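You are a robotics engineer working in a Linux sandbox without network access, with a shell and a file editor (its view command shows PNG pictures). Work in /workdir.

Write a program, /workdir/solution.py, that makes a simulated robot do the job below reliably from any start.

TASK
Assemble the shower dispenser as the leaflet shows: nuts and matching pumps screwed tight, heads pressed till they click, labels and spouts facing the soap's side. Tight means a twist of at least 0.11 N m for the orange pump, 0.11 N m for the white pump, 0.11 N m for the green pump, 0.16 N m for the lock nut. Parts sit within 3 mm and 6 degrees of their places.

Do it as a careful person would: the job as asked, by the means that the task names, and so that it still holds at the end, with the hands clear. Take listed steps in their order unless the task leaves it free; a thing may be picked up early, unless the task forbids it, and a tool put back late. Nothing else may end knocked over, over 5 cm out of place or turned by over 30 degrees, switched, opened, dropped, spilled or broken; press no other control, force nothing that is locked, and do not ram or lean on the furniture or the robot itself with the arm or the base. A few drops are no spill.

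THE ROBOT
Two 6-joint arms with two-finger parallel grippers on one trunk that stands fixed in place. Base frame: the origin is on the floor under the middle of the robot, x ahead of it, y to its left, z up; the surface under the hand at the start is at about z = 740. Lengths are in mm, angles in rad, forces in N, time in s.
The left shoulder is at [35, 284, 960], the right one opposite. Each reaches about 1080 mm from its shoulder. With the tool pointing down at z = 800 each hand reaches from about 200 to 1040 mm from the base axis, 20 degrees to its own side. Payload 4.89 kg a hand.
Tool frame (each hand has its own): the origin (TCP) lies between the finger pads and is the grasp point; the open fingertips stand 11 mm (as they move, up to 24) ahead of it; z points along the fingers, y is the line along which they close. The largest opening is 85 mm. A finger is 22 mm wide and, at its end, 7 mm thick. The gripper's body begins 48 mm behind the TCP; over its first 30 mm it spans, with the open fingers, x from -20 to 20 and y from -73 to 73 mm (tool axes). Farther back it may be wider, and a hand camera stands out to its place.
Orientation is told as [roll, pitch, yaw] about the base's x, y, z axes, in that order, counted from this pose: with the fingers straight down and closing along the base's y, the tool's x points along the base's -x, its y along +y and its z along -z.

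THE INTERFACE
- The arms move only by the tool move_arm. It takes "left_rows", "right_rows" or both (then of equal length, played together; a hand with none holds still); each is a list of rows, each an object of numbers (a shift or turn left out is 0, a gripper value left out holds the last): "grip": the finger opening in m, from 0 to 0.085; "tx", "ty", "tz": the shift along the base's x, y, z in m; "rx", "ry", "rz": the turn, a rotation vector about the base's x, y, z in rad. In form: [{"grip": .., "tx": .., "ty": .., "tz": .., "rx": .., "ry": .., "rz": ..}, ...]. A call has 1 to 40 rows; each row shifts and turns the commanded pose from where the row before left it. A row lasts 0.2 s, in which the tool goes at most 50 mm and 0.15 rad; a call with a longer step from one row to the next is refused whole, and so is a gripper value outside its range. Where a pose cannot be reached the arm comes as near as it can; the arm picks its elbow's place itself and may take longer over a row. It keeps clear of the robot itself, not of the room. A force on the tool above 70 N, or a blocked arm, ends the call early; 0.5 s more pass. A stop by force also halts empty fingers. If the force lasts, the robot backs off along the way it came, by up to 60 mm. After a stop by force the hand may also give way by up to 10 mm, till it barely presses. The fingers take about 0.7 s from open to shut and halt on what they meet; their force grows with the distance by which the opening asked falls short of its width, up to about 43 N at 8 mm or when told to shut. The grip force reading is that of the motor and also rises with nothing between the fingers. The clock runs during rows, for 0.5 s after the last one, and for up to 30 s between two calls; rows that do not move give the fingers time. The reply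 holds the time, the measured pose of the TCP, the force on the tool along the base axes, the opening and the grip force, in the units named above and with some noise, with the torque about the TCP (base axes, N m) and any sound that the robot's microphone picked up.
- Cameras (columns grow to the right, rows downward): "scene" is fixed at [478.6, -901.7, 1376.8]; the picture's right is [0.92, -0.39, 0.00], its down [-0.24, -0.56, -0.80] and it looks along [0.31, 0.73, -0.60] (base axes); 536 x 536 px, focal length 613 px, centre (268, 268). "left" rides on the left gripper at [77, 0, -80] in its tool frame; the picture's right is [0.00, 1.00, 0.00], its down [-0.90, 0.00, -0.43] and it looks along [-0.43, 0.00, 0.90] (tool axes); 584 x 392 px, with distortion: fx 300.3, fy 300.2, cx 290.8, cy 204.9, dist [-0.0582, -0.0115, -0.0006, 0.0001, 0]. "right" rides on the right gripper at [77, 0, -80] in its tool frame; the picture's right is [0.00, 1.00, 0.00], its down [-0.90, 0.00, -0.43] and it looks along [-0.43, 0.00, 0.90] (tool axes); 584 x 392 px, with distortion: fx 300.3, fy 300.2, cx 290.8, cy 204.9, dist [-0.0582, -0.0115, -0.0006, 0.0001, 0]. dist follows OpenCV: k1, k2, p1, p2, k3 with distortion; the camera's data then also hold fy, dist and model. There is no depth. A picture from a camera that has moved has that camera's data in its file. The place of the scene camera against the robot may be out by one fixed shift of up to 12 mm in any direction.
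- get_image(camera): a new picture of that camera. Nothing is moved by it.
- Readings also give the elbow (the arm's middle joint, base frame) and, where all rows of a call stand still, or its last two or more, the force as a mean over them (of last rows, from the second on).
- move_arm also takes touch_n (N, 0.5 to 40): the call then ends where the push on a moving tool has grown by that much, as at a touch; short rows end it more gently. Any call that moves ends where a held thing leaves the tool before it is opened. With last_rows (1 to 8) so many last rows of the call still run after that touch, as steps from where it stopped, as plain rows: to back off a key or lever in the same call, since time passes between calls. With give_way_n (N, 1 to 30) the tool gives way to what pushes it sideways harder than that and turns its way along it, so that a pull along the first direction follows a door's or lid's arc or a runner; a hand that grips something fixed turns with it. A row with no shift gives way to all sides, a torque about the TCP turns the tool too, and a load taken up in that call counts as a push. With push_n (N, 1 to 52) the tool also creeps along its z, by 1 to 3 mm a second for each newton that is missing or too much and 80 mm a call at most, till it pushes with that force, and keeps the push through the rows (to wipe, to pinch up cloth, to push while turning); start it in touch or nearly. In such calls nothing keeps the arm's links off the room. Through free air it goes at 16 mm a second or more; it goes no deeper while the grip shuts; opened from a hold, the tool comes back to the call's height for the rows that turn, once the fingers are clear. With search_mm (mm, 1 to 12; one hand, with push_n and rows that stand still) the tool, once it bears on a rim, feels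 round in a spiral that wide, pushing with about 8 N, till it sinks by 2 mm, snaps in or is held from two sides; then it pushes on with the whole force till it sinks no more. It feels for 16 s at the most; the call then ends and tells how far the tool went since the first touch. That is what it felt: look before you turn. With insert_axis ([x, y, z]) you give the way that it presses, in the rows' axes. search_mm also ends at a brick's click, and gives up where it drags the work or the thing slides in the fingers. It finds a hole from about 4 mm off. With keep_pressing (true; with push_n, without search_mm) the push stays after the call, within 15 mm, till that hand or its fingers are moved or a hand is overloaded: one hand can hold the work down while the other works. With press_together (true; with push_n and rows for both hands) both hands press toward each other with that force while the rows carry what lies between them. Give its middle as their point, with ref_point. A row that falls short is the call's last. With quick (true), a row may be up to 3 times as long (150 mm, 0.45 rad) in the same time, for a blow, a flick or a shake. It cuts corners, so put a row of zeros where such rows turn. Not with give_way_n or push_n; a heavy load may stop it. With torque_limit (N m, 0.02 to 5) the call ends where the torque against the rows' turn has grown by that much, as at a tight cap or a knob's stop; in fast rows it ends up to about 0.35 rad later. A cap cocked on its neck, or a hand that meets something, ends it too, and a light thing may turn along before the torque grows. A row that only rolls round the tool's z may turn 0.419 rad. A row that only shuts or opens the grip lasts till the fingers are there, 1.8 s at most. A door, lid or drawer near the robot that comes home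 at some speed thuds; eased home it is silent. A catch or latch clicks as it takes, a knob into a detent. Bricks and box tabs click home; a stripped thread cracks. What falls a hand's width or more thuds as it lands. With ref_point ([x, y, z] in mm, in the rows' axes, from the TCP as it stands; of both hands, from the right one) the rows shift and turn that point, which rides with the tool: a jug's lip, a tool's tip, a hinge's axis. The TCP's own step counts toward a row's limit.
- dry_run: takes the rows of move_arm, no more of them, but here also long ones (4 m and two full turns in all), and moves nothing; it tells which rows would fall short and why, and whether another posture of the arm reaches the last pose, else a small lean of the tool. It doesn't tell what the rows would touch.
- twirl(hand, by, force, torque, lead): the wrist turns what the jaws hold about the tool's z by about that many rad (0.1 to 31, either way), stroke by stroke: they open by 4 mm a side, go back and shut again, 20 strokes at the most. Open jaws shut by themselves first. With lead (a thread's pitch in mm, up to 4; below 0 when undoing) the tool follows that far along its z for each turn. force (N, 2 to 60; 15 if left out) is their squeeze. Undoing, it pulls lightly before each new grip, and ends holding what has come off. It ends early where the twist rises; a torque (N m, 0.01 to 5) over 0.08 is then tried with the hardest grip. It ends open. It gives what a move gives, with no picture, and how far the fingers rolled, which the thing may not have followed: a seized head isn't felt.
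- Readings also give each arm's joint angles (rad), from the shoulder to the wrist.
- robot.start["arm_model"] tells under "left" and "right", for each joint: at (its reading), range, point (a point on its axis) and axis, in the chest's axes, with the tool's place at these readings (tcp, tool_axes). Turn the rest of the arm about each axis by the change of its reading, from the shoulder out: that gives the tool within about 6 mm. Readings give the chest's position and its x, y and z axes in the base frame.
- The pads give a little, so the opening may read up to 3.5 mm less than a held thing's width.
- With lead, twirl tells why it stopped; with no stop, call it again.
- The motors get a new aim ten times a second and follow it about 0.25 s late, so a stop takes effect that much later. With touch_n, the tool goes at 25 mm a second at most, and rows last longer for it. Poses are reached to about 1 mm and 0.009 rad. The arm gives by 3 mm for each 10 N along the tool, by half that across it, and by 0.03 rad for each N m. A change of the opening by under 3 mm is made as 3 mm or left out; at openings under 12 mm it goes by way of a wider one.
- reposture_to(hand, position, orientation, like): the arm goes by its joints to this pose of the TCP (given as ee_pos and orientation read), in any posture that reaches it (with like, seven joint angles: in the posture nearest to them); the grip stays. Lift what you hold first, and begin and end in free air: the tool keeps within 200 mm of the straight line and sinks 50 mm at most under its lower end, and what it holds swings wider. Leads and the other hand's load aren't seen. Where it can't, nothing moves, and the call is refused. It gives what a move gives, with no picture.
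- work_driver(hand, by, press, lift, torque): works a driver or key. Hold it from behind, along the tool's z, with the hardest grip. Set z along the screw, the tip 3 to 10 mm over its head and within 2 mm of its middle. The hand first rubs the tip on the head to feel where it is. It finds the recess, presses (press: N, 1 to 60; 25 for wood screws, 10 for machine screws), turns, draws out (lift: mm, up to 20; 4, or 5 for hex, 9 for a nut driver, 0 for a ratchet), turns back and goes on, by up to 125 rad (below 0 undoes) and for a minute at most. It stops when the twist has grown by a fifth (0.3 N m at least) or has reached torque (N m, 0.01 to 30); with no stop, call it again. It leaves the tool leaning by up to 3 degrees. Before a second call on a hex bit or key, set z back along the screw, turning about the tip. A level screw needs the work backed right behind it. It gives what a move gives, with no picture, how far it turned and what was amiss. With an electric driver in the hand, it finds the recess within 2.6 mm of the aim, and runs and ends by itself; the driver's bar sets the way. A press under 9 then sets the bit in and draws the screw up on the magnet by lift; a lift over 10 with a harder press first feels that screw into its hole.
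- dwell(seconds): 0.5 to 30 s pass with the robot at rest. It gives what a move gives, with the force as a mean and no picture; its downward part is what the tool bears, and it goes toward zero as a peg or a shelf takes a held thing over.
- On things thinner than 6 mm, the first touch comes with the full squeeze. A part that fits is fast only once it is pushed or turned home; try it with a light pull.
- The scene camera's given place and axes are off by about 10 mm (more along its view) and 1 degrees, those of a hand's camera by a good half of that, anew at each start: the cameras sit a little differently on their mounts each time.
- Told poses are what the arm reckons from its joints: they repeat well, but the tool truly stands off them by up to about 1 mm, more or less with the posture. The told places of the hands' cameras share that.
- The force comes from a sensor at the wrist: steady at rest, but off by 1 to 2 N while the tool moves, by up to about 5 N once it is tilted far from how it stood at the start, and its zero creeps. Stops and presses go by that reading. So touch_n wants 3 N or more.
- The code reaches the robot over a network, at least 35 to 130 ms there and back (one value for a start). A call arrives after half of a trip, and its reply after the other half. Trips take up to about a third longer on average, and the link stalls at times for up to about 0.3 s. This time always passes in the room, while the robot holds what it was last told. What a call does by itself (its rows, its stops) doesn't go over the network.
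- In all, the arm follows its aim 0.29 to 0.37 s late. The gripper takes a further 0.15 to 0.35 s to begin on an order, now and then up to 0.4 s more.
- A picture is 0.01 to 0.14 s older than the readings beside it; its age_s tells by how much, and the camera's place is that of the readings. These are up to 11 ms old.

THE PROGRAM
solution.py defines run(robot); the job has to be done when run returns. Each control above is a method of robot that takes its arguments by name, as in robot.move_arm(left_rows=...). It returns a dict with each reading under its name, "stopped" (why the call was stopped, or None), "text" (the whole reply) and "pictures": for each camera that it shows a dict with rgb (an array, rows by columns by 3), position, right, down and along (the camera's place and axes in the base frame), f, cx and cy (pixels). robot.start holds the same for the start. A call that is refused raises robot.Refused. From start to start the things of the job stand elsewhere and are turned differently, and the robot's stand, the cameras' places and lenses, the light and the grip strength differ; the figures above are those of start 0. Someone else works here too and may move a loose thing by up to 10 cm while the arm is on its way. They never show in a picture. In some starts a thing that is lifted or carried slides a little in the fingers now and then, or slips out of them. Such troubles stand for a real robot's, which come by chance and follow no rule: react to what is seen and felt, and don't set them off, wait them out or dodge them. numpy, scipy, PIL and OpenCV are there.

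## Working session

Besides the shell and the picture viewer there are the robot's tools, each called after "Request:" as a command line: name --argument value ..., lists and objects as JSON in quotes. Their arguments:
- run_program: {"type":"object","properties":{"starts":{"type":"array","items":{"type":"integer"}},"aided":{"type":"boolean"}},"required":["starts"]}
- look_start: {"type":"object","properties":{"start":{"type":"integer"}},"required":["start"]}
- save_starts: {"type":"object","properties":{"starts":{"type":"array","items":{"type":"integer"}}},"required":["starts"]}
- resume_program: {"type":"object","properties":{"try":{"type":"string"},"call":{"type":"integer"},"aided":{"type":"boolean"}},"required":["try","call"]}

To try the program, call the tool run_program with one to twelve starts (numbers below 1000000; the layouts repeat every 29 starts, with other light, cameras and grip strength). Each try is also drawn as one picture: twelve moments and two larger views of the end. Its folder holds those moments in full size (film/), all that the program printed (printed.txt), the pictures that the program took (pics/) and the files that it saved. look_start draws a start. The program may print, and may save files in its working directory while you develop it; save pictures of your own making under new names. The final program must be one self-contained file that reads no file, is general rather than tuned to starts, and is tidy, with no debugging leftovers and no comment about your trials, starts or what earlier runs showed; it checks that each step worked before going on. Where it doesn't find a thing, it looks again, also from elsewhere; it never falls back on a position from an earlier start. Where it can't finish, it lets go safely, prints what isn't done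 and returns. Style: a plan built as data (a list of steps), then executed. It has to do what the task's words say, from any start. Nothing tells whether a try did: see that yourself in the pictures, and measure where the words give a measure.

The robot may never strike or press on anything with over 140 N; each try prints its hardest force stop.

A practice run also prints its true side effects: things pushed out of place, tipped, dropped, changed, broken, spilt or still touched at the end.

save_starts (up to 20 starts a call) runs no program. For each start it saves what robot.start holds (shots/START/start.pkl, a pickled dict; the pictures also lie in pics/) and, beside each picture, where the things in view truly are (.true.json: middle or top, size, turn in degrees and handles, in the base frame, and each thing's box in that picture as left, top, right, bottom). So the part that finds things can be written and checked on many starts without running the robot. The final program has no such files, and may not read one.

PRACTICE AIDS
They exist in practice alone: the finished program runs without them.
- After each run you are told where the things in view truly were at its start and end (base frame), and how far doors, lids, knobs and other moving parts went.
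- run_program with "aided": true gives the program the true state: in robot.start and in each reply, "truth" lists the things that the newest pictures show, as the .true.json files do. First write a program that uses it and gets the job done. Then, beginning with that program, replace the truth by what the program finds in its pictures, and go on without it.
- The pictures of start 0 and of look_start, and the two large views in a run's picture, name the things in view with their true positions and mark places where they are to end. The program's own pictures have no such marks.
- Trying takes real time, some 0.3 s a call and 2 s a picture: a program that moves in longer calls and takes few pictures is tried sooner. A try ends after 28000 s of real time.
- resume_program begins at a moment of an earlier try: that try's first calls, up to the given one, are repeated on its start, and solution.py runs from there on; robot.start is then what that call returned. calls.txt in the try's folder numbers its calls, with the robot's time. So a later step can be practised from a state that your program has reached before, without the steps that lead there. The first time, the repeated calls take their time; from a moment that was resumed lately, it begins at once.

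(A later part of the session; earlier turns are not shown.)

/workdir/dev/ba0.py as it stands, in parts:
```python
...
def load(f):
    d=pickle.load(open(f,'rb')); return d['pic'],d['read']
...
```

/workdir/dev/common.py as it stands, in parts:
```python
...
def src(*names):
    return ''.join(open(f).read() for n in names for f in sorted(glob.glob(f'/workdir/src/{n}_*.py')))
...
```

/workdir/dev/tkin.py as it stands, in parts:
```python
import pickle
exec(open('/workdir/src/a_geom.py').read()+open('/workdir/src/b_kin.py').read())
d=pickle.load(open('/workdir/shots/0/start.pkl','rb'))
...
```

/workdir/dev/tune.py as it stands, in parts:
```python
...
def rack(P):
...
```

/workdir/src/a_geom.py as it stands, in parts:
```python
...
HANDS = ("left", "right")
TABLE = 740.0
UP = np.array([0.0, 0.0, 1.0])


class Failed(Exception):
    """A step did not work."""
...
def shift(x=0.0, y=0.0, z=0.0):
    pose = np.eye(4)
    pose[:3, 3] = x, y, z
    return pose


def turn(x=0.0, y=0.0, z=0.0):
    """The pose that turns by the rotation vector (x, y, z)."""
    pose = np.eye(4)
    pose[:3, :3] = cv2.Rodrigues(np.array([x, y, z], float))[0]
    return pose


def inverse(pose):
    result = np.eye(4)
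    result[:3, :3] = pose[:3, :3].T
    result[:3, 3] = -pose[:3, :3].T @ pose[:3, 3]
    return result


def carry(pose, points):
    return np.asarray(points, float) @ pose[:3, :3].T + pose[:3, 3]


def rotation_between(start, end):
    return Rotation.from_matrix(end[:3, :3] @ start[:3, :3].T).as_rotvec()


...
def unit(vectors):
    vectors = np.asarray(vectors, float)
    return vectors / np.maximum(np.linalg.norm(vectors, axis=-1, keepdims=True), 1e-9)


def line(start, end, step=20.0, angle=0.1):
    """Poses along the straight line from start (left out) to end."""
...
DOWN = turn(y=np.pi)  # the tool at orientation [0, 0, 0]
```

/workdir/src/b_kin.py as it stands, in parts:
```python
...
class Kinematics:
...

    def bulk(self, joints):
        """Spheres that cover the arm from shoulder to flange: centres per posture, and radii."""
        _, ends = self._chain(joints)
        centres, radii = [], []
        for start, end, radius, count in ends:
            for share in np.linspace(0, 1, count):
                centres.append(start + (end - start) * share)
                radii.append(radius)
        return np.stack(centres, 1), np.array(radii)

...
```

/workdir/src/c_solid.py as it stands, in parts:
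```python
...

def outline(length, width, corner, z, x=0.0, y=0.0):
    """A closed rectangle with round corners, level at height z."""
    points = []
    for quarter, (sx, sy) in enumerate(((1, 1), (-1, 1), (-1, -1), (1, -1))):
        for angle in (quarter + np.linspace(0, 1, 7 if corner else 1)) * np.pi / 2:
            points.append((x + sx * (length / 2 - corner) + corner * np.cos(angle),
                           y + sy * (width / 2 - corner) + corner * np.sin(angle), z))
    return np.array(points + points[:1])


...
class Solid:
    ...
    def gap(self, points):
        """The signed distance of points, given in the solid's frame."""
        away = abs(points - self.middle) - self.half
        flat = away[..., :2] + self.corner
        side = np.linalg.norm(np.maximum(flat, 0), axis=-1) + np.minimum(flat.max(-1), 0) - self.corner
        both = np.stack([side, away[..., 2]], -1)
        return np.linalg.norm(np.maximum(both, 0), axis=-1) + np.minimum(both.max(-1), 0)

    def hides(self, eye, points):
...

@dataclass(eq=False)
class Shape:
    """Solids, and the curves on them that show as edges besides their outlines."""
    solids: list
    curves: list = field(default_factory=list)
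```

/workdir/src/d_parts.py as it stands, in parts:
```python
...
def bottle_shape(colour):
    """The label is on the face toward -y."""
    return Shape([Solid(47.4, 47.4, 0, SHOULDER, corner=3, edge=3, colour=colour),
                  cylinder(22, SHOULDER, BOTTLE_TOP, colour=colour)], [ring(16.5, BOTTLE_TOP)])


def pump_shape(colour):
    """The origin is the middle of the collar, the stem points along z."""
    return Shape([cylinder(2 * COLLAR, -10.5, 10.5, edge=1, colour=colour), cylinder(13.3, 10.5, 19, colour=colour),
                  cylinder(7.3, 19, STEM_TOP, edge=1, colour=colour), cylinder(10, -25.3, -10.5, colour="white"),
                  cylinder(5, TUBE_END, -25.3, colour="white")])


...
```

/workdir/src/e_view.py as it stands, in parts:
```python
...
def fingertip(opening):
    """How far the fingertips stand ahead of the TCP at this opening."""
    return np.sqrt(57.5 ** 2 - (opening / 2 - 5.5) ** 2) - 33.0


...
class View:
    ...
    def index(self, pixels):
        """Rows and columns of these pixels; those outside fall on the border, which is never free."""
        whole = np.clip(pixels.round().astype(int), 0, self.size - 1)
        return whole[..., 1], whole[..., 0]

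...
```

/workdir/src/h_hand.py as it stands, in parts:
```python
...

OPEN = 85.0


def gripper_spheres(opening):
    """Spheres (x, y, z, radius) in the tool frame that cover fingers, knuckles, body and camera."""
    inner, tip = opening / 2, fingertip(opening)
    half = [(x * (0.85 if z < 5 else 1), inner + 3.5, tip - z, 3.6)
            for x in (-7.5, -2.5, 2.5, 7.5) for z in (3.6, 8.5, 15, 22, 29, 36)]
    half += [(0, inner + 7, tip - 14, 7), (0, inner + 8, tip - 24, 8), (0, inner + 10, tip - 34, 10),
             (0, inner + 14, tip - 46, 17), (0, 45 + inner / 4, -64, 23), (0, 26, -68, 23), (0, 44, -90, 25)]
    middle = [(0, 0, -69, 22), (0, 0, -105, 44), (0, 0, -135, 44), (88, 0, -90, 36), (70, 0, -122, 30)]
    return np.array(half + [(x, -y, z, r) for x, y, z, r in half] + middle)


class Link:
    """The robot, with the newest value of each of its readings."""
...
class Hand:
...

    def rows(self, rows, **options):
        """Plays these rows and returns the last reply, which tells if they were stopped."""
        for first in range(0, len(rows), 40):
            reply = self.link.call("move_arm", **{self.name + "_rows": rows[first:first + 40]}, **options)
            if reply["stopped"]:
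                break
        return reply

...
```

```bash
cd /workdir; python - <<'E'
import re
s=open('src/h_hand.py').read()
s=s.replace('''    middle = [(0, 0, -69, 22), (0, 0, -105, 44), (0, 0, -135, 44), (88, 0, -90, 36), (70, 0, -122, 30)]
''','''    middle = [(0, 0, -69, 22), (0, 0, -105, 44), (0, 0, -135, 44), (-42, 0, -104, 27), (-42, 0, -128, 27),
              (85, 0, -92, 30), (58, 0, -112, 20)]
''')
s=s.replace('''    def rows(self, rows''','''    def spheres(self, poses, opening):
        """Spheres that cover hand and arm at each of these poses, and which poses are within reach."""
        poses = np.asarray(poses).reshape(-1, 4, 4)
        joints, fine = self.arm.joints(poses)
        centres, radii = self.arm.bulk(joints)
        arm = np.concatenate([centres, np.broadcast_to(radii[:, None] + 8, (*centres.shape[:2], 1))], 2)
        return np.concatenate([carry_spheres(poses, gripper_spheres(opening)), arm], 1), fine

    def rows(self, rows''')
open('src/h_hand.py','w').write(s)
s=open('src/a_geom.py').read()
s=s.replace('''def rotation_between''','''def carry_spheres(poses, spheres):
    """The spheres (x, y, z, radius) at each of these poses."""
    poses = np.asarray(poses).reshape(-1, 4, 4)
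    centres = spheres[:, :3] @ poses[:, :3, :3].transpose(0, 2, 1) + poses[:, None, :3, 3]
    return np.concatenate([centres, np.broadcast_to(spheres[:, 3:], (*centres.shape[:2], 1))], 2)


def rotation_between''')
open('src/a_geom.py','w').write(s)
s=open('src/b_kin.py').read()
s=s.replace('''    def bulk(self''','''    def within_reach(self, pose):
        """The pose, drawn toward the arm's base as far as it takes."""
        inward = unit((self.base - pose[:3, 3]) * (1, 1, 0))
        tries = [shift(*inward * step) @ pose for step in range(0, 200, 4)]
        return tries[self.joints(tries)[1].argmax()]

    def sweep(self, start, end):
        """Poses from start (left out) to end, a row apart, along which all joints turn evenly."""
        ends = self.joints([start, end])[0]
        path = self.poses(np.linspace(*ends, 41))
        moves = np.linalg.norm(np.diff(path[:, :3, 3], axis=0), axis=1)
        turns = [np.linalg.norm(rotation_between(a, b)) for a, b in zip(path, path[1:])]
        count = int(np.ceil(40 * max(moves.max() / 40, max(turns) / 0.135)))
        return list(self.poses(np.linspace(*ends, max(count, 1) + 1))[1:-1]) + [end]

    def bulk(self''')
open('src/b_kin.py','w').write(s)
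s=open('src/c_solid.py').read()
s=s[:s.index('@dataclass')]+'''class Shape:
    """Solids, and the curves on them that show as edges besides their outlines."""

    def __init__(self, solids, curves=()):
        self.solids, self.curves = solids, curves
        points = np.vstack([solid.points for solid in solids])
        self.low, self.high = points.min(0), points.max(0)
        self.middle = (self.low + self.high) / 2
        grids = [np.stack(np.meshgrid(*[np.linspace(m - h, m + h, int(h / 7) + 2) for m, h in zip(s.middle, s.half)]),
                          -1).reshape(-1, 3) for s in solids]
        self.spheres = np.pad(np.vstack(grids), ((0, 0), (0, 1)))

    def gaps(self, pose, spheres, far=40.0):
        """How far each sphere is from the shape at this pose, up to `far`."""
        local, radii = carry(inverse(pose), spheres[..., :3]), spheres[..., 3]
        gaps = np.full(radii.shape, far)
        near = np.maximum(self.low - local, local - self.high).max(-1) < far + radii
        if near.any():
            gaps[near] = np.min([solid.gap(local[near]) for solid in self.solids], 0) - radii[near]
        return gaps.clip(max=far)
'''
open('src/c_solid.py','w').write(s)
E
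cat > src/g_world.py <<'E'


# ---------------------------------------------------------------- the things of the job

@dataclass(eq=False)
class Grasp:
    pose: np.ndarray  # of the tool in the thing's frame
    width: float
    cost: float

    @property
    def wide(self):
        return min(self.width + 14, OPEN)

    @property
    def loose(self):
        return min(self.width + 8, OPEN)


def grasps(height, width, yaws, depths, tilts=range(-45, 46, 15), x=0.0):
    """Ways to close on a thing at this height, the fingertips reaching past it by one of the depths."""
    return [Grasp(shift(x=x, z=height) @ turn(z=np.radians(yaw)) @ turn(y=np.radians(tilt)) @ DOWN
                  @ shift(z=depth - fingertip(width)), width, 0.1 * rank)
            for yaw in yaws for tilt in tilts for rank, depth in enumerate(depths)]


@dataclass(eq=False)
class Kind:
    name: str
    shape: Shape
    grasps: list = ()
    turns: int = 1  # how many turns about z leave it alike
    entry: float = 0.0  # from how far above its seat it is lowered
    drop: float = 0.0  # how far above its seat it may be let go
    rest: np.ndarray = field(default_factory=shift)  # how it lies on the table


ROUND = range(0, 360, 15)
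LYING = shift(z=COLLAR) @ turn(y=np.pi / 2)
COLOURS = ("orange", "white", "green")
KINDS = {kind.name: kind for kind in (
    Kind("rack", RACK),
    *(Kind(colour + " bottle", bottle_shape(colour), grasps(90, 47.4, range(0, 360, 90), (14, 9)), entry=75)
      for colour in COLOURS),
    Kind("bar", BAR, grasps(2.5, 39.6, (0, 180), (4.0,), range(-30, 31, 10)), 2, entry=38, drop=3, rest=shift(z=12)),
    Kind("bar rest", BAR_REST, turns=2),
    Kind("nut", NUT, grasps(7, 23.5, ROUND, (4.5,)), 24, entry=22),
    *(Kind(colour + " pump", pump_shape(colour), grasps(0, 2 * COLLAR, (0, 180), (10, 7), range(-75, 76, 15)), 24,
           entry=80, rest=LYING) for colour in COLOURS),
    Kind("head", HEAD, grasps(15, 23.8, (45, 60, 75, 90, 105, 120, 135, 225, 240, 255, 270, 285, 300, 315), (8,)),
         entry=25),
    Kind("dish", DISH, grasps(11, 74.2, (90, 270), (5, 3)) + grasps(11, 53.6, (0, 180), (5,)), 2, entry=25, drop=1.5),
    Kind("soap", SOAP, grasps(15, 60.8, (90, 270), (4,)) + grasps(15, 39.2, (0, 180), (4,)), 2, entry=30, drop=6),
    Kind("holder", HOLDER, turns=2))}


@dataclass(eq=False)
class Thing:
    kind: Kind
    pose: np.ndarray
    seat: np.ndarray = None  # its pose in the rack's frame, once it is mounted

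    @property
    def middle(self):
        return carry(self.pose, self.kind.shape.middle)


class World:
    """What is known to lie on the table."""

    def __init__(self):
        self.things = []
        self.wall = np.inf  # nothing of the robot goes beyond this x

    def named(self, name):
        return [thing for thing in self.things if thing.kind.name == name]

    def bodies(self, *skip):
        return [(thing.kind.shape, thing.pose) for thing in self.things if thing not in skip]

    def move_rack(self, pose):
        self.named("rack")[0].pose = pose
        for thing in self.things:
            if thing.seat is not None:
                thing.pose = pose @ thing.seat

    def gaps(self, spheres, *skip):
        """For each set of spheres, the least distance from the things and the wall."""
        gaps = self.wall - spheres[..., 0] - spheres[..., 3]
        for shape, pose in self.bodies(*skip):
            gaps = np.minimum(gaps, shape.gaps(pose, spheres))
        return gaps.min(-1)


def heights(spheres):
    """For each set of spheres, the least distance from the table."""
    return (spheres[..., 2] - spheres[..., 3]).min(-1) - TABLE
E
cat > src/i_plan.py <<'E'


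# ---------------------------------------------------------------- choosing paths and grasps

STANDOFF = 65.0  # from how far the fingers go straight at a thing


def route(world, hand, goal, opening):
    """The lowest clear path to the goal: up, across and down."""
    start, arm = hand.pose, hand.arm

    def gaps(poses):
        spheres, fine = hand.spheres(poses, max(opening, hand.opening))
        if hand.held:
            spheres = np.concatenate([spheres, carry_spheres(poses @ hand.hold, hand.held.kind.shape.spheres)], 1)
        return np.where(fine, np.minimum(world.gaps(spheres, hand.held), heights(spheres)), -np.inf)

    def climb(pose, level):
        return [arm.within_reach(step) for step in line(pose, shift(z=max(level - pose[2, 3], 0)) @ pose, 30)]

    least_up, least_down = np.minimum(gaps(np.array([arm.within_reach(start), goal])) - 1, 3)
    sideways = [turn(z=angle) @ (50, 0, 0, 0) for angle in np.radians(range(0, 360, 45))]
    for aside in [np.zeros(3), *sideways]:
        out = line(start, shift(*aside[:3]) @ start, 10) if aside.any() else [start]
        for rise in (0, 30, 60, 90, 120, 160, 200, 260):
            level = min(start[2, 3], goal[2, 3]) + rise
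            up, down = out + climb(out[-1], level), [goal] + climb(goal, level)
            across = arm.sweep(up[-1], down[-1])
            if (gaps(np.array(up[-1:] + across)).min() > 18 and gaps(np.array(up)).min() > least_up
                    and gaps(np.array(down)).min() > least_down):
                return up + up[-1:] + across + down[::-1]
    raise Failed("no clear path")


@dataclass(eq=False)
class Way:
    """Which hand takes a thing how, and to which pose."""
    hand: Hand
    grasp: Grasp
    goal: np.ndarray
    cost: float


def tilts_of(poses):
    return np.arccos(np.clip(-poses[..., 2, 2], -1, 1))


def room_for(world, hand, tools, grasp, thing, rise):
    """For each tool pose, how much room the hand has to come, to close or open, and to rise with the thing."""
    room = np.full(len(tools), np.inf)
    stations = [(tools, grasp.width), (shift(z=rise) @ tools, grasp.width), (shift(z=rise / 2) @ tools, grasp.width)]
    stations += [(tools @ shift(z=-back), grasp.wide) for back in np.linspace(0, STANDOFF, 4)]
    for poses, opening in stations:
        spheres, fine = hand.spheres(poses, opening)
        room = np.minimum(room, np.where(fine & (heights(spheres) > 1.2), world.gaps(spheres, thing), -1))
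    return room


def choose_way(world, hands, thing, start, goals, upright=False):
    """The best way to bring the thing from `start` to one of the goals in one go, or None."""
    kind, options = thing.kind, []
    goals = shift(z=kind.drop) @ np.array(goals)
    for hand, grasp in itertools.product(hands, kind.grasps):
        pick, places = start @ grasp.pose, goals @ grasp.pose
        if abs(pick[2, 1]) > 0.25 or tilts_of(pick) > 1.1:
            continue
        joints, fine = hand.arm.joints(np.concatenate([[pick], places, shift(z=kind.entry) @ places]))
        usable = fine[0] & fine[1:].reshape(2, -1).all(0) & (tilts_of(places) < (0.02 if upright else 1.4))
        if usable.any():
            costs = (grasp.cost + tilts_of(pick) ** 2 + tilts_of(places) ** 2 + 0.01 * joints[0, 5] ** 2
                     + 0.01 * joints[1:len(goals) + 1, 5] ** 2)[usable]
            options.append((costs.min(), costs, hand, grasp, places[usable]))
    best = None
    for least, costs, hand, grasp, places in sorted(options, key=lambda option: option[0]):
        if best and best.cost < least + 0.05:
            break
        own = kind.shape.gaps(grasp.pose.T @ np.zeros((4, 4)) + inverse(grasp.pose), gripper_spheres(grasp.wide)).min()
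        at_pick = room_for(world, hand, np.array([start @ grasp.pose]), grasp, thing, 25)[0]
        if own < 2.5 or at_pick < 1.5:
            continue
        at_place = room_for(world, hand, places, grasp, thing, kind.entry)
        costs = np.where(at_place > 0.3, costs + 1 / (1 + at_pick) + 1 / (1 + at_place.clip(0)), np.inf)
        if costs.min() < (best.cost if best else np.inf):
            best = Way(hand, grasp, shift(z=-kind.drop) @ places[costs.argmin()] @ inverse(grasp.pose), costs.min())
    return best
E
sed -i 's/kind.shape.gaps(grasp.pose.T @ np.zeros((4, 4)) + inverse(grasp.pose)/kind.shape.gaps(inverse(grasp.pose)/' src/i_plan.py
python - <<'E'
s=open('/workdir/src/h_hand.py').read()
s=s.replace('OPEN = 85.0\n\n\n','')
open('/workdir/src/h_hand.py','w').write(s)
s=open('/workdir/src/a_geom.py').read()
s=s.replace('TABLE = 740.0\n','TABLE = 740.0\nOPEN = 85.0\n')
open('/workdir/src/a_geom.py','w').write(s)
E
cat > dev/truth.py <<'E'
TNAMES={'shower rack':'rack','shampoo bottle':'orange bottle','conditioner bottle':'white bottle','body wash bottle':'green bottle','lock bar':'bar','bar rest':'bar rest','lock nut':'nut','orange pump':'orange pump','white pump':'white pump','green pump':'green pump','pump head':'head','teal soap dish':'dish','pink soap':'soap','pump holder':'holder'}
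def from_truth(t,flip=True):
    if t['name'] not in TNAMES: return None
    k=KINDS[TNAMES[t['name']]];P=shift(t['centre'][0],t['centre'][1],TABLE)@turn(z=np.radians(t['yaw']))
    if k.name=='rack': P=P@shift(y=35)
    if k.name=='head': P=P@shift(y=9)
    if 'pump' in k.name: P=P@turn(z=np.pi*flip)@shift(x=20)
    return Thing(k,P@k.rest)
def start_things(s):
    import json
    seen={}
    for c in ['scene','left','right']:
        for t in json.load(open(f'/workdir/shots/{s}/pics/000_{c}.true.json'))['things']: seen[(t['name'],tuple(t['centre']))]=t
    return [x for x in map(from_truth,seen.values()) if x]
E
cat > dev/tplan.py <<'E'
exec(open('/workdir/dev/common.py').read());exec(src('a','b','c','d','e','f','g','h','i'));exec(open('/workdir/dev/truth.py').read())
class R: pass
SEATS=[(c+' bottle',shift(x=x,z=FLOOR)) for c,x in zip(COLOURS,(-72,0,72))]+[('bar',shift(z=106))]+[('nut',shift(x=x,z=111)) for x in(-126,126)]+[(c+' pump',shift(x=x,z=135)) for c,x in zip(COLOURS,(-72,0,72))]+[('head',shift(x=x,z=155)) for x in(-72,0,72)]+[('dish',shift(y=TRAY,z=FLOOR)),('soap',shift(y=TRAY,z=FLOOR+2.5))]
for s in map(int,sys.argv[1:]):
    r=R();r.start=pickle.load(open(f'/workdir/shots/{s}/start.pkl','rb'));link=Link(r);hands=[Hand(link,h) for h in HANDS]
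    W=World();W.things=start_things(s);rack=W.named('rack')[0];W.wall=max(rack.pose[0,3]+190,max(t.pose[0,3] for t in W.things)+50)
    out=[];t0=time.time()
    for n,seat in SEATS:
        c=[t for t in W.named(n) if t.seat is None]
        if not c: out.append(n+' ?');continue
        t=c[0];goals=[rack.pose@seat@turn(z=2*np.pi*i/t.kind.turns) for i in range(t.kind.turns)]
        w=choose_way(W,hands,t,t.pose,goals,upright=n in('nut','head'))
        out.append(f"{n} -" if w is None else f"{n} {w.hand.name[0]}{np.degrees(tilts_of(t.pose@w.grasp.pose)):.0f}/{np.degrees(tilts_of(w.goal@w.grasp.pose)):.0f} c{w.cost:.2f}")
        t.seat=seat;t.pose=rack.pose@seat
    print(s,f'{time.time()-t0:.1f}s','; '.join(out))
E
export OMP_NUM_THREADS=1 OPENBLAS_NUM_THREADS=1; python dev/tplan.py $(seq 0 28)
```

```text
0 4.3s orange bottle r0/0 c0.11; white bottle r0/0 c0.11; green bottle r0/0 c0.11; bar r0/0 c0.46; nut l0/0 c0.31; nut r0/0 c0.31; orange pump r15/75 c2.05; white pump -; green pump r45/45 c1.58; head l0/0 c0.17; head -; head -; dish l15/15 c0.70; soap r15/15 c0.52
1 4.5s orange bottle r0/0 c0.13; white bottle r15/15 c0.27; green bottle r0/0 c0.13; bar r0/0 c0.45; nut l0/0 c0.33; nut r0/0 c0.34; orange pump r15/75 c2.20; white pump l45/45 c1.55; green pump r45/45 c1.54; head r0/0 c0.14; head -; head -; dish l15/15 c0.69; soap -
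2 4.1s orange bottle r0/0 c0.19; white bottle r0/0 c0.13; green bottle r0/0 c0.13; bar r0/0 c0.50; nut l0/0 c0.32; nut r0/0 c0.45; orange pump r15/75 c2.15; white pump r45/45 c1.58; green pump ?; head -; head -; head -; dish l15/15 c0.70; soap -
3 4.8s orange bottle r15/15 c0.27; white bottle r0/0 c0.14; green bottle r0/0 c0.13; bar l0/0 c0.46; nut l0/0 c0.34; nut r0/0 c0.31; orange pump r45/45 c1.93; white pump -; green pump -; head l0/0 c0.15; head -; head l0/0 c0.13; dish l15/15 c0.71; soap -
4 2.7s orange bottle r30/30 c0.94; white bottle r0/0 c0.13; green bottle r0/0 c0.19; bar r0/0 c0.45; nut r0/0 c0.63; nut -; orange pump r45/45 c1.53; white pump -; green pump -; head -; head -; head -; dish l15/15 c0.68; soap l15/15 c0.58
5 2.8s orange bottle r0/0 c0.13; white bottle r0/0 c0.15; green bottle l0/0 c0.10; bar r0/0 c0.45; nut -; nut r0/0 c0.31; orange pump r30/60 c1.74; white pump r30/60 c1.65; green pump r30/60 c1.75; head l0/0 c0.19; head l0/0 c0.21; head -; dish l15/15 c0.69; soap l15/15 c0.71
6 4.2s orange bottle l15/15 c0.26; white bottle r0/0 c0.14; green bottle r0/0 c0.12; bar r0/0 c0.44; nut -; nut r0/0 c0.32; orange pump -; white pump -; green pump r45/45 c1.53; head l0/0 c0.40; head l0/0 c0.16; head l0/0 c0.13; dish l15/15 c0.68; soap -
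7 1.9s orange bottle r30/30 c0.96; white bottle r15/15 c0.26; green bottle r0/0 c0.14; bar r10/10 c0.83; nut -; nut r0/0 c0.32; orange pump -; white pump r15/75 c2.10; green pump r45/45 c1.53; head -; head -; head -; dish l15/15 c0.69; soap -
8 3.3s orange bottle r0/0 c0.13; white bottle r0/0 c0.11; green bottle r0/0 c0.12; bar r0/0 c0.45; nut r0/0 c0.33; nut r0/0 c0.37; orange pump r45/45 c1.50; white pump -; green pump r45/45 c1.51; head -; head r0/0 c0.34; head -; dish l15/15 c0.68; soap l15/15 c0.55
9 3.0s orange bottle r0/0 c0.10; white bottle r0/0 c0.11; green bottle r15/15 c0.27; bar r0/0 c0.45; nut -; nut r0/0 c0.31; orange pump r45/45 c1.53; white pump r45/45 c1.67; green pump -; head l0/0 c0.14; head -; head -; dish l15/15 c0.72; soap l15/15 c0.55
10 3.1s orange bottle r0/0 c0.18; white bottle r0/0 c0.14; green bottle r0/0 c0.11; bar r0/0 c0.50; nut -; nut r0/0 c0.32; orange pump r45/45 c1.50; white pump l45/45 c1.56; green pump r45/45 c1.53; head l0/0 c0.13; head -; head -; dish l15/15 c0.68; soap l15/15 c0.67
11 4.5s orange bottle r0/0 c0.12; white bottle r0/0 c0.12; green bottle r0/0 c0.12; bar r0/0 c0.50; nut l0/0 c0.32; nut r0/0 c0.31; orange pump r30/60 c1.64; white pump -; green pump r45/45 c1.50; head l0/0 c0.24; head -; head -; dish l15/15 c0.69; soap l15/15 c0.53
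12 3.6s orange bottle r0/0 c0.13; white bottle r0/0 c0.14; green bottle r0/0 c0.13; bar r0/0 c0.45; nut r0/0 c0.35; nut r0/0 c0.35; orange pump -; white pump r15/75 c2.16; green pump r45/45 c1.53; head l0/0 c0.23; head -; head -; dish l15/15 c0.71; soap l15/15 c0.51
13 3.7s orange bottle r0/0 c0.13; white bottle r0/0 c0.13; green bottle r0/0 c0.12; bar r0/0 c0.47; nut r0/0 c0.40; nut r0/0 c0.31; orange pump -; white pump -; green pump -; head l0/0 c0.24; head -; head r0/0 c0.19; dish -; soap l15/15 c0.52
14 3.5s orange bottle r0/0 c0.14; white bottle r0/0 c0.12; green bottle r0/0 c0.13; bar r0/0 c0.50; nut r0/0 c0.38; nut r0/0 c0.31; orange pump r30/60 c1.70; white pump r45/45 c1.55; green pump r45/45 c1.51; head -; head r0/0 c0.26; head -; dish l15/15 c0.96; soap l15/15 c0.53
15 5.0s orange bottle r0/0 c0.12; white bottle r15/15 c0.29; green bottle r0/0 c0.13; bar r0/0 c0.46; nut l0/0 c0.32; nut r0/0 c0.31; orange pump -; white pump r15/75 c2.12; green pump r30/60 c1.90; head -; head r0/0 c0.26; head -; dish l15/15 c1.00; soap -
16 2.2s orange bottle l15/15 c0.26; white bottle r0/0 c0.10; green bottle r0/0 c0.11; bar r0/0 c0.45; nut r0/0 c0.48; nut -; orange pump r45/45 c1.54; white pump r15/75 c2.14; green pump r45/45 c1.57; head -; head -; head -; dish l15/15 c0.68; soap l15/15 c0.53
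17 5.2s orange bottle r15/15 c0.32; white bottle r0/0 c0.10; green bottle -; bar l0/0 c0.46; nut l0/0 c0.33; nut l0/0 c0.32; orange pump l45/45 c1.53; white pump r45/45 c1.50; green pump -; head -; head l0/0 c0.19; head l0/0 c0.14; dish -; soap -
18 3.7s orange bottle r0/0 c0.14; white bottle r0/0 c0.12; green bottle r0/0 c0.16; bar r0/0 c0.45; nut r0/0 c0.31; nut r0/0 c0.59; orange pump -; white pump -; green pump l45/45 c1.58; head r0/0 c0.20; head r0/0 c0.15; head r0/0 c0.17; dish l15/15 c0.87; soap l15/15 c0.52
19 4.2s orange bottle r0/0 c0.17; white bottle r0/0 c0.12; green bottle r15/15 c0.39; bar r0/0 c0.48; nut r0/0 c0.31; nut r0/0 c0.35; orange pump r45/45 c1.51; white pump r60/30 c1.80; green pump r15/75 c2.12; head r0/0 c0.18; head r0/0 c0.14; head -; dish l15/15 c0.70; soap l15/15 c0.52
20 3.7s orange bottle r0/0 c0.11; white bottle r15/15 c0.27; green bottle r0/0 c0.19; bar r0/0 c0.46; nut r0/0 c0.31; nut r0/0 c0.35; orange pump -; white pump r30/60 c1.66; green pump r45/45 c1.53; head l0/0 c0.15; head -; head -; dish -; soap l15/15 c0.54
21 3.4s orange bottle r15/15 c0.28; white bottle r0/0 c0.13; green bottle r0/0 c0.14; bar r0/0 c0.45; nut l0/0 c0.32; nut r0/0 c0.35; orange pump -; white pump -; green pump l45/45 c1.56; head -; head l0/0 c0.20; head l0/0 c0.21; dish l15/15 c0.69; soap l15/15 c0.59
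22 2.4s orange bottle l30/30 c0.79; white bottle r0/0 c0.10; green bottle r30/30 c0.81; bar r0/0 c0.45; nut l0/0 c0.36; nut -; orange pump -; white pump -; green pump r30/60 c1.65; head l0/0 c0.17; head l0/0 c0.13; head l0/0 c0.19; dish l15/15 c0.72; soap l15/15 c0.54
23 2.7s orange bottle r0/0 c0.13; white bottle r0/0 c0.11; green bottle r15/15 c0.32; bar r0/0 c0.50; nut -; nut r0/0 c0.31; orange pump -; white pump r30/60 c1.78; green pump -; head l0/0 c0.20; head -; head -; dish l15/15 c0.68; soap r15/15 c0.52
24 2.8s orange bottle r15/15 c0.29; white bottle r0/0 c0.10; green bottle r0/0 c0.10; bar r0/0 c0.49; nut -; nut -; orange pump r30/60 c1.72; white pump r45/45 c1.61; green pump r45/45 c1.52; head l0/0 c0.18; head l0/0 c0.14; head -; dish l15/15 c0.77; soap l15/15 c0.53
25 2.3s orange bottle r0/0 c0.13; white bottle r0/0 c0.13; green bottle r0/0 c0.13; bar r0/0 c0.45; nut -; nut r0/0 c0.31; orange pump r30/60 c1.70; white pump r15/75 c2.05; green pump -; head l0/0 c0.14; head -; head -; dish l15/15 c0.68; soap -
26 3.7s orange bottle l30/30 c0.66; white bottle r0/0 c0.13; green bottle r0/0 c0.13; bar r0/0 c0.49; nut l0/0 c0.31; nut r0/0 c0.34; orange pump r15/75 c2.04; white pump l45/45 c1.53; green pump -; head l0/0 c0.13; head -; head -; dish l15/15 c0.68; soap -
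27 3.2s orange bottle r0/0 c0.13; white bottle r0/0 c0.10; green bottle l15/15 c0.26; bar r0/0 c0.45; nut -; nut r0/0 c0.31; orange pump -; white pump -; green pump l45/45 c1.58; head l0/0 c0.14; head l0/0 c0.13; head -; dish l15/15 c0.68; soap l15/15 c0.73
28 4.8s orange bottle r0/0 c0.12; white bottle r0/0 c0.13; green bottle r0/0 c0.10; bar r0/0 c0.50; nut r0/0 c0.31; nut r0/0 c0.33; orange pump r30/60 c1.65; white pump r45/45 c1.57; green pump r15/75 c2.18; head -; head r0/0 c0.14; head -; dish l15/15 c0.70; soap -
```

```bash
cd /workdir; python - <<'E'
s=open('src/i_plan.py').read()
s=s.replace('''def choose_way(world, hands, thing, start, goals, upright=False):
    """The best way to bring the thing from `start` to one of the goals in one go, or None."""
    kind, options = thing.kind, []
    goals = shift(z=kind.drop) @ np.array(goals)
''','''def choose_way(world, hands, thing, start, goals, entry, drop=0.0, upright=False):
    """The best way to bring the thing from `start` to one of the goals in one go, or None."""
    kind, options = thing.kind, []
    goals = shift(z=drop) @ np.array(goals)
''').replace('shift(z=kind.entry) @ places','shift(z=entry) @ places').replace('thing, kind.entry)','thing, entry)').replace('shift(z=-kind.drop)','shift(z=-drop)')
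s+='''

def free_spots(world, hands, thing):
    """Places on the table with room round them, those first that both hands reach with ease."""
    hull = ConvexHull(world.table)
    axes = [np.arange(low, high, 20) for low, high in zip(hull.min_bound, hull.max_bound)]
    spots = np.stack(np.meshgrid(*axes), -1).reshape(-1, 2)
    spots = spots[(spots @ hull.equations[:, :2].T + hull.equations[:, 2]).max(1) < -10]
    radius = np.linalg.norm(thing.kind.shape.high[:2]) + 15
    room = world.gaps(np.array([[(x, y, TABLE + z, radius) for z in (10, 60)] for x, y in spots]), thing)
    reach = np.max([np.linalg.norm(spots - hand.arm.base[:2], axis=1) for hand in hands], 0)
    chosen = []
    for spot in spots[room > 0][np.argsort((reach - 4 * room)[room > 0])]:
        if all(np.linalg.norm(spot - other) > 35 for other in chosen):
            chosen.append(spot)
    return chosen[:12]


def choose_stopover(world, hands, thing, goals, upright):
    """A way to a place on the table from which the thing can be brought to one of the goals, or None."""
    kind = thing.kind
    for spot in free_spots(world, hands, thing):
        onward = []
        for angle in np.radians(range(0, 360, 30)):
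            pose = shift(*spot, TABLE) @ turn(z=angle) @ kind.rest
            if world.gaps(carry_spheres(pose, kind.shape.spheres), thing)[0] > 15:
                way = choose_way(world, hands, thing, pose, goals, kind.entry, kind.drop, upright)
                onward += [(way.cost, pose)] if way else []
        if onward:
            least = min(cost for cost, _ in onward)
            way = choose_way(world, hands, thing, thing.pose, [p for cost, p in onward if cost < least + 0.5], 25)
            if way:
                return way
    return None
'''
open('src/i_plan.py','w').write(s)
s=open('src/g_world.py').read()
s=s.replace('''        self.wall = np.inf''','''        self.table = []  # points (x, y) that are known to be on the table
        self.wall = np.inf''')
open('src/g_world.py','w').write(s)
s=open('dev/tplan.py').read()
s=s.replace("upright=n in('nut','head'))","t.kind.entry,t.kind.drop,n in('nut','head'))\n        if w is None:\n            w=choose_stopover(W,hands,t,goals,n in('nut','head'));out.append(f'{n} NONE' if w is None else f'{n} via {w.goal[:2,3].round()} {w.hand.name[0]}{np.degrees(tilts_of(t.pose@w.grasp.pose)):.0f}');t.seat=seat;t.pose=rack.pose@seat;continue\n        t.seat=seat;t.pose=rack.pose@seat;continue")
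s=s.replace("out=[];","W.table=[t.pose[:2,3] for t in W.things];out=[];")
open('dev/tplan.py','w').write(s)
E
export OMP_NUM_THREADS=1 OPENBLAS_NUM_THREADS=1; (python dev/tplan.py $(seq 0 14) > /tmp/a.txt &  python dev/tplan.py $(seq 15 28) > /tmp/b.txt; wait); cat /tmp/a.txt /tmp/b.txt
```

```text
Still running in the background as job /tmp/bash_jobs.1000/12730550d1ae (pid 2031).
```

```bash
cat /tmp/a.txt /tmp/b.txt; ps aux | grep tplan | head
```

```text
agent     2056  0.0  0.0   4320  2676 ?        S    17:16   0:00 grep tplan
```

```bash
cd /workdir; kill -- -$(cat /tmp/bash_jobs.1000/12730550d1ae/pid); python - <<'E'
s=open('src/i_plan.py').read()
s=s[:s.index('@dataclass(eq=False)\nclass Way')]+'''@dataclass(eq=False)
class Way:
    """Which hand takes a thing how, and to which pose."""
    hand: Hand
    grasp: Grasp
    goal: np.ndarray


def tilts_of(poses):
    return np.arccos(np.clip(-poses[..., 2, 2], -1, 1))


def grasp_costs(world, hands, thing, poses, rise, least_room, most_tilt, wanted=True):
    """What it costs to hold the thing, by pose, hand and grasp; infinite where it can't be done.

    The hand needs room to come straight at the thing, to close or open, and to rise with it.
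    """
    grasps = thing.kind.grasps
    tools = np.array(poses)[:, None] @ np.array([grasp.pose for grasp in grasps])
    widths = np.array([grasp.width for grasp in grasps])
    costs = np.full((len(poses), len(hands), len(grasps)), np.inf)
    wanted = np.broadcast_to(wanted, costs.shape)
    for (number, hand), sample in itertools.product(enumerate(hands), {g.width: g for g in grasps}.values()):
        chosen = wanted[:, number] & (widths == sample.width) & (tilts_of(tools) < most_tilt)
        chosen &= abs(tools[..., 2, 1]) < 0.25
        room = np.full(chosen.shape, np.inf)
        stations = [(shift(z=up) @ tools, sample.width) for up in (0, rise, rise / 2)]
        stations += [(tools @ shift(z=-back), sample.wide) for back in np.linspace(0, STANDOFF, 4)]
        for station, opening in stations:
            if chosen.any():
                spheres, fine = hand.spheres(station[chosen], opening)
                fine &= heights(spheres) > 1.2
                gaps = np.full(len(fine), -1.0)
                gaps[fine] = world.gaps(spheres[fine], thing)
                room[chosen] = np.minimum(room[chosen], gaps)
                chosen &= room > least_room
        roll = hand.arm.joints(tools[chosen])[0][:, 5]
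        costs[:, number][chosen] = tilts_of(tools[chosen]) ** 2 + 0.01 * roll ** 2 + 1 / (1 + room[chosen])
    return costs + [grasp.cost / 2 for grasp in grasps]


def free_spots(world, hands, thing):
    """Places on the table with room round them, those first that both hands reach with ease."""
    hull = ConvexHull(world.table)
    axes = [np.arange(low, high, 20) for low, high in zip(hull.min_bound, hull.max_bound)]
    spots = np.stack(np.meshgrid(*axes), -1).reshape(-1, 2)
    spots = spots[(spots @ hull.equations[:, :2].T + hull.equations[:, 2]).max(1) < -10]
    radius = np.linalg.norm(thing.kind.shape.high[:2]) + 15
    room = world.gaps(np.array([[(x, y, TABLE + z, radius) for z in (10, 60)] for x, y in spots]), thing)
    reach = np.max([np.linalg.norm(spots - hand.arm.base[:2], axis=1) for hand in hands], 0)
    chosen = []
    for spot in spots[room > 0][np.argsort((reach - 4 * room)[room > 0])]:
        if all(np.linalg.norm(spot - other) > 35 for other in chosen):
            chosen.append(spot)
    return chosen[:20]


def choose_way(world, hands, thing, seat):
    """The best way to bring the thing to its seat, else to a stopover on the table. Also tells which it is."""
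    kind = thing.kind

    def cheapest(costs, poses):
        pose, hand, grasp = np.unravel_index(costs.argmin(), costs.shape)
        return Way(hands[hand], kind.grasps[grasp], poses[pose])

    seats = [seat @ turn(z=2 * np.pi * step / kind.turns) for step in range(kind.turns)]
    taking = grasp_costs(world, hands, thing, [thing.pose], 25, 1.5, 1.1)
    seating = grasp_costs(world, hands, thing, shift(z=kind.drop) @ seats, kind.entry, 0.3, kind.lean)
    if np.isfinite(taking + seating).any():
        return cheapest(taking + seating, seats), True
    if np.isfinite(taking).any() and np.isfinite(seating).any():
        for spot in free_spots(world, hands, thing):
            poses = np.array([shift(*spot, TABLE) @ turn(z=np.radians(yaw)) @ kind.rest for yaw in range(0, 360, 30)])
            clear = world.gaps(carry_spheres(poses, kind.shape.spheres), thing) > 15
            wanted = clear[:, None, None] & (np.isfinite(taking) | np.isfinite(seating).any(0))
            halting = grasp_costs(world, hands, thing, poses, 25, 4, 1.1, wanted)
            costs = taking + halting + (halting + seating.min(0)).min((1, 2), keepdims=True)
            if np.isfinite(costs).any():
                return cheapest(costs, poses), False
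    raise Failed(f"no way to take the {kind.name} to its seat")
'''
open('src/i_plan.py','w').write(s)
s=open('src/g_world.py').read()
s=s.replace('''    rest: np.ndarray''','''    lean: float = 1.4  # how far the tool may lean when it seats it
    rest: np.ndarray''')
s=s.replace('grasps(7, 23.5, ROUND, (4.5,)), 24, entry=22)','grasps(7, 23.5, range(0, 360, 20), (4.5,)), 6, entry=22, lean=0.02)').replace('ROUND = range(0, 360, 15)\n','').replace("         entry=25),\n    Kind(\"dish\"","         entry=25, lean=0.02),\n    Kind(\"dish\"")
s=s.replace('''        for shape, pose in self.bodies(*skip):
            gaps = np.minimum(gaps, shape.gaps(pose, spheres))
''','''        low = spheres[..., 2] - spheres[..., 3] < TABLE + TALLEST + FAR
        gaps[low] = np.min([gaps[low]] + [shape.gaps(pose, spheres[low]) for shape, pose in self.bodies(*skip)], 0)
''').replace('''        for shape, pose in self.bodies''','XX')
s=s.replace('''        gaps[low] = np.min([gaps[low]] + [shape.gaps(pose, spheres[low]) for shape, pose in self.bodies(*skip)], 0)
        return gaps.min(-1)''','''        near = spheres[low]
        gaps[low] = np.min([gaps[low]] + [shape.gaps(pose, near) for shape, pose in self.bodies(*skip)], 0)
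        return gaps.min(-1).clip(max=FAR)''')
s=s.replace('LYING = ','TALLEST = 190.0\nLYING = ')
open('src/g_world.py','w').write(s)
s=open('src/c_solid.py').read()
s=s[:s.index('    def gaps(self, pose')]+'''    def gaps(self, pose, spheres):
        """How far each sphere is from the shape at this pose; FAR where it is nowhere near."""
        gaps = np.full(len(spheres), FAR)
        corners = carry(pose, list(itertools.product(*zip(self.low, self.high))))
        near = np.arange(len(spheres))
        for axis in (1, 0, 2):
            at, reach = spheres[near, axis], spheres[near, 3] + FAR
            near = near[(at > corners[:, axis].min() - reach) & (at < corners[:, axis].max() + reach)]
        if len(near):
            local = carry(inverse(pose), spheres[near, :3])
            gaps[near] = np.min([solid.gap(local) for solid in self.solids], 0) - spheres[near, 3]
        return gaps
'''
s=s.replace('''        away = abs(points - self.middle) - self.half
        flat = away[..., :2] + self.corner
        side = np.linalg.norm(np.maximum(flat, 0), axis=-1) + np.minimum(flat.max(-1), 0) - self.corner
        both = np.stack([side, away[..., 2]], -1)
        return np.linalg.norm(np.maximum(both, 0), axis=-1) + np.minimum(both.max(-1), 0)
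''','''        def outside(a, b):
            return np.hypot(a.clip(0), b.clip(0)) + np.maximum(a, b).clip(max=0)

        x, y, z = np.moveaxis(abs(points - self.middle) - self.half, -1, 0)
        return outside(outside(x + self.corner, y + self.corner) - self.corner, z)
''')
s=s.replace('def outline(','FAR = 25.0  # larger gaps are all alike\n\n\ndef outline(',1)
open('src/c_solid.py','w').write(s)
s=open('dev/tplan.py').read()
s=s[:s.index("        t=c[0]")]+'''        t=c[0]
        try:
            w,final=choose_way(W,hands,t,rack.pose@seat)
            out.append(f"{n} {'' if final else w.goal[:2,3].round()}{w.hand.name[0]}{np.degrees(tilts_of(t.pose@w.grasp.pose)):.0f}/{np.degrees(tilts_of(w.goal@w.grasp.pose)):.0f}")
        except Failed: out.append(n+' NONE')
        t.seat=seat;t.pose=rack.pose@seat
    print(s,f'{time.time()-t0:.1f}s','; '.join(o for o in out if not o.endswith('0/0')),flush=True)
'''
open('dev/tplan.py','w').write(s)
E
export OMP_NUM_THREADS=1 OPENBLAS_NUM_THREADS=1; (timeout 500 python dev/tplan.py $(seq 0 14) > /tmp/a.txt &  timeout 500 python dev/tplan.py $(seq 15 28) > /tmp/b.txt; wait); cat /tmp/a.txt /tmp/b.txt
```

```text
0 1.5s orange pump r15/75; white pump NONE; green pump r45/45; head [628.   4.]l15/15; head NONE; dish l15/15; soap r15/15
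1 1.6s orange pump r15/75; white pump l45/45; green pump r45/45; head NONE; dish l15/15
2 2.0s orange pump r15/75; white pump r45/45; green pump ?; head [662.  31.]l15/15; dish l15/15; soap [762. 151.]r15/15
3 1.6s orange bottle r15/15; orange pump r45/45; white pump NONE; green pump NONE; head [650. -58.]l15/15; dish l15/15; soap NONE
4 1.8s orange bottle r30/30; nut NONE; orange pump r45/45; white pump NONE; green pump NONE; head NONE; dish l15/15; soap l15/15
5 1.6s orange pump r30/60; white pump r30/60; green pump r30/60; dish l15/15; soap l15/15
6 1.7s orange bottle l15/15; orange pump NONE; white pump NONE; green pump r45/45; dish l15/15; soap [637. -73.]l15/15
7 1.6s orange bottle r30/30; white bottle r15/15; bar r10/10; nut NONE; orange pump NONE; white pump r15/75; green pump r45/45; head NONE; head NONE; head NONE; dish l15/15; soap NONE
8 2.0s orange pump r45/45; white pump NONE; green pump r45/45; head [655.   8.]l15/15; dish l15/15; soap l15/15
9 1.8s green bottle r15/15; orange pump r45/45; white pump r45/45; green pump NONE; head [657.   3.]l30/30; dish l15/15; soap l15/15
10 1.5s nut NONE; orange pump r45/45; white pump l45/45; green pump r45/45; head [646.   2.]r15/15; head NONE; dish l15/15; soap l15/15
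11 1.9s orange pump r30/60; white pump NONE; green pump r45/45; head [671.  33.]r15/15; dish l15/15; soap l15/15
12 1.9s orange pump NONE; white pump r15/75; green pump r45/45; dish l15/15; soap l15/15
13 1.8s orange pump NONE; white pump NONE; green pump NONE; dish [667.  77.]l15/15; soap l15/15
14 1.9s orange pump r30/60; white pump r45/45; green pump r45/45; head [661. -34.]l15/15; dish l15/15; soap l15/15
15 2.0s white bottle r15/15; orange pump NONE; white pump r15/75; green pump r30/60; head [664.  -4.]r15/15; dish l15/15; soap NONE
16 1.9s orange bottle l15/15; nut NONE; orange pump r45/45; white pump r15/75; green pump r45/45; head [647. -19.]l15/15; dish l15/15; soap l15/15
17 1.7s orange bottle r15/15; green bottle [ 810. -167.]r15/15; orange pump l45/45; white pump r45/45; green pump NONE; head [630. -27.]l15/15; dish NONE; soap NONE
18 1.4s orange pump NONE; white pump NONE; green pump l45/45; dish l15/15; soap l15/15
19 1.5s green bottle r15/15; orange pump r45/45; white pump r60/30; green pump r15/75; dish l15/15; soap l15/15
20 1.8s white bottle r15/15; orange pump NONE; white pump r30/60; green pump r45/45; head [663.  -5.]l30/30; dish [663.  35.]l15/15; soap l15/15
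21 1.4s orange bottle r15/15; orange pump NONE; white pump NONE; green pump l45/45; head [638.  -1.]r15/15; dish l15/15; soap l15/15
22 1.5s orange bottle l30/30; green bottle r30/30; nut NONE; orange pump NONE; white pump NONE; green pump r30/60; dish l15/15; soap l15/15
23 1.9s green bottle r15/15; nut NONE; orange pump NONE; white pump r30/60; green pump NONE; dish l15/15; soap r15/15
24 1.6s orange bottle r15/15; nut NONE; orange pump r30/60; white pump r45/45; green pump r45/45; head NONE; dish l15/15; soap l15/15
25 1.7s nut NONE; orange pump r30/60; white pump r15/75; green pump NONE; head [673.   7.]l15/15; dish l15/15; soap NONE
26 1.7s orange bottle l30/30; orange pump r15/75; white pump l45/45; green pump NONE; head [661.   3.]l15/15; dish l15/15; soap [661.  83.]l15/15
27 1.5s green bottle l15/15; nut NONE; orange pump NONE; white pump NONE; green pump l45/45; dish l15/15; soap l15/15
28 1.9s orange pump r30/60; white pump r45/45; green pump r15/75; head [651.  17.]l15/15; dish l15/15; soap [651.  37.]r15/15
```

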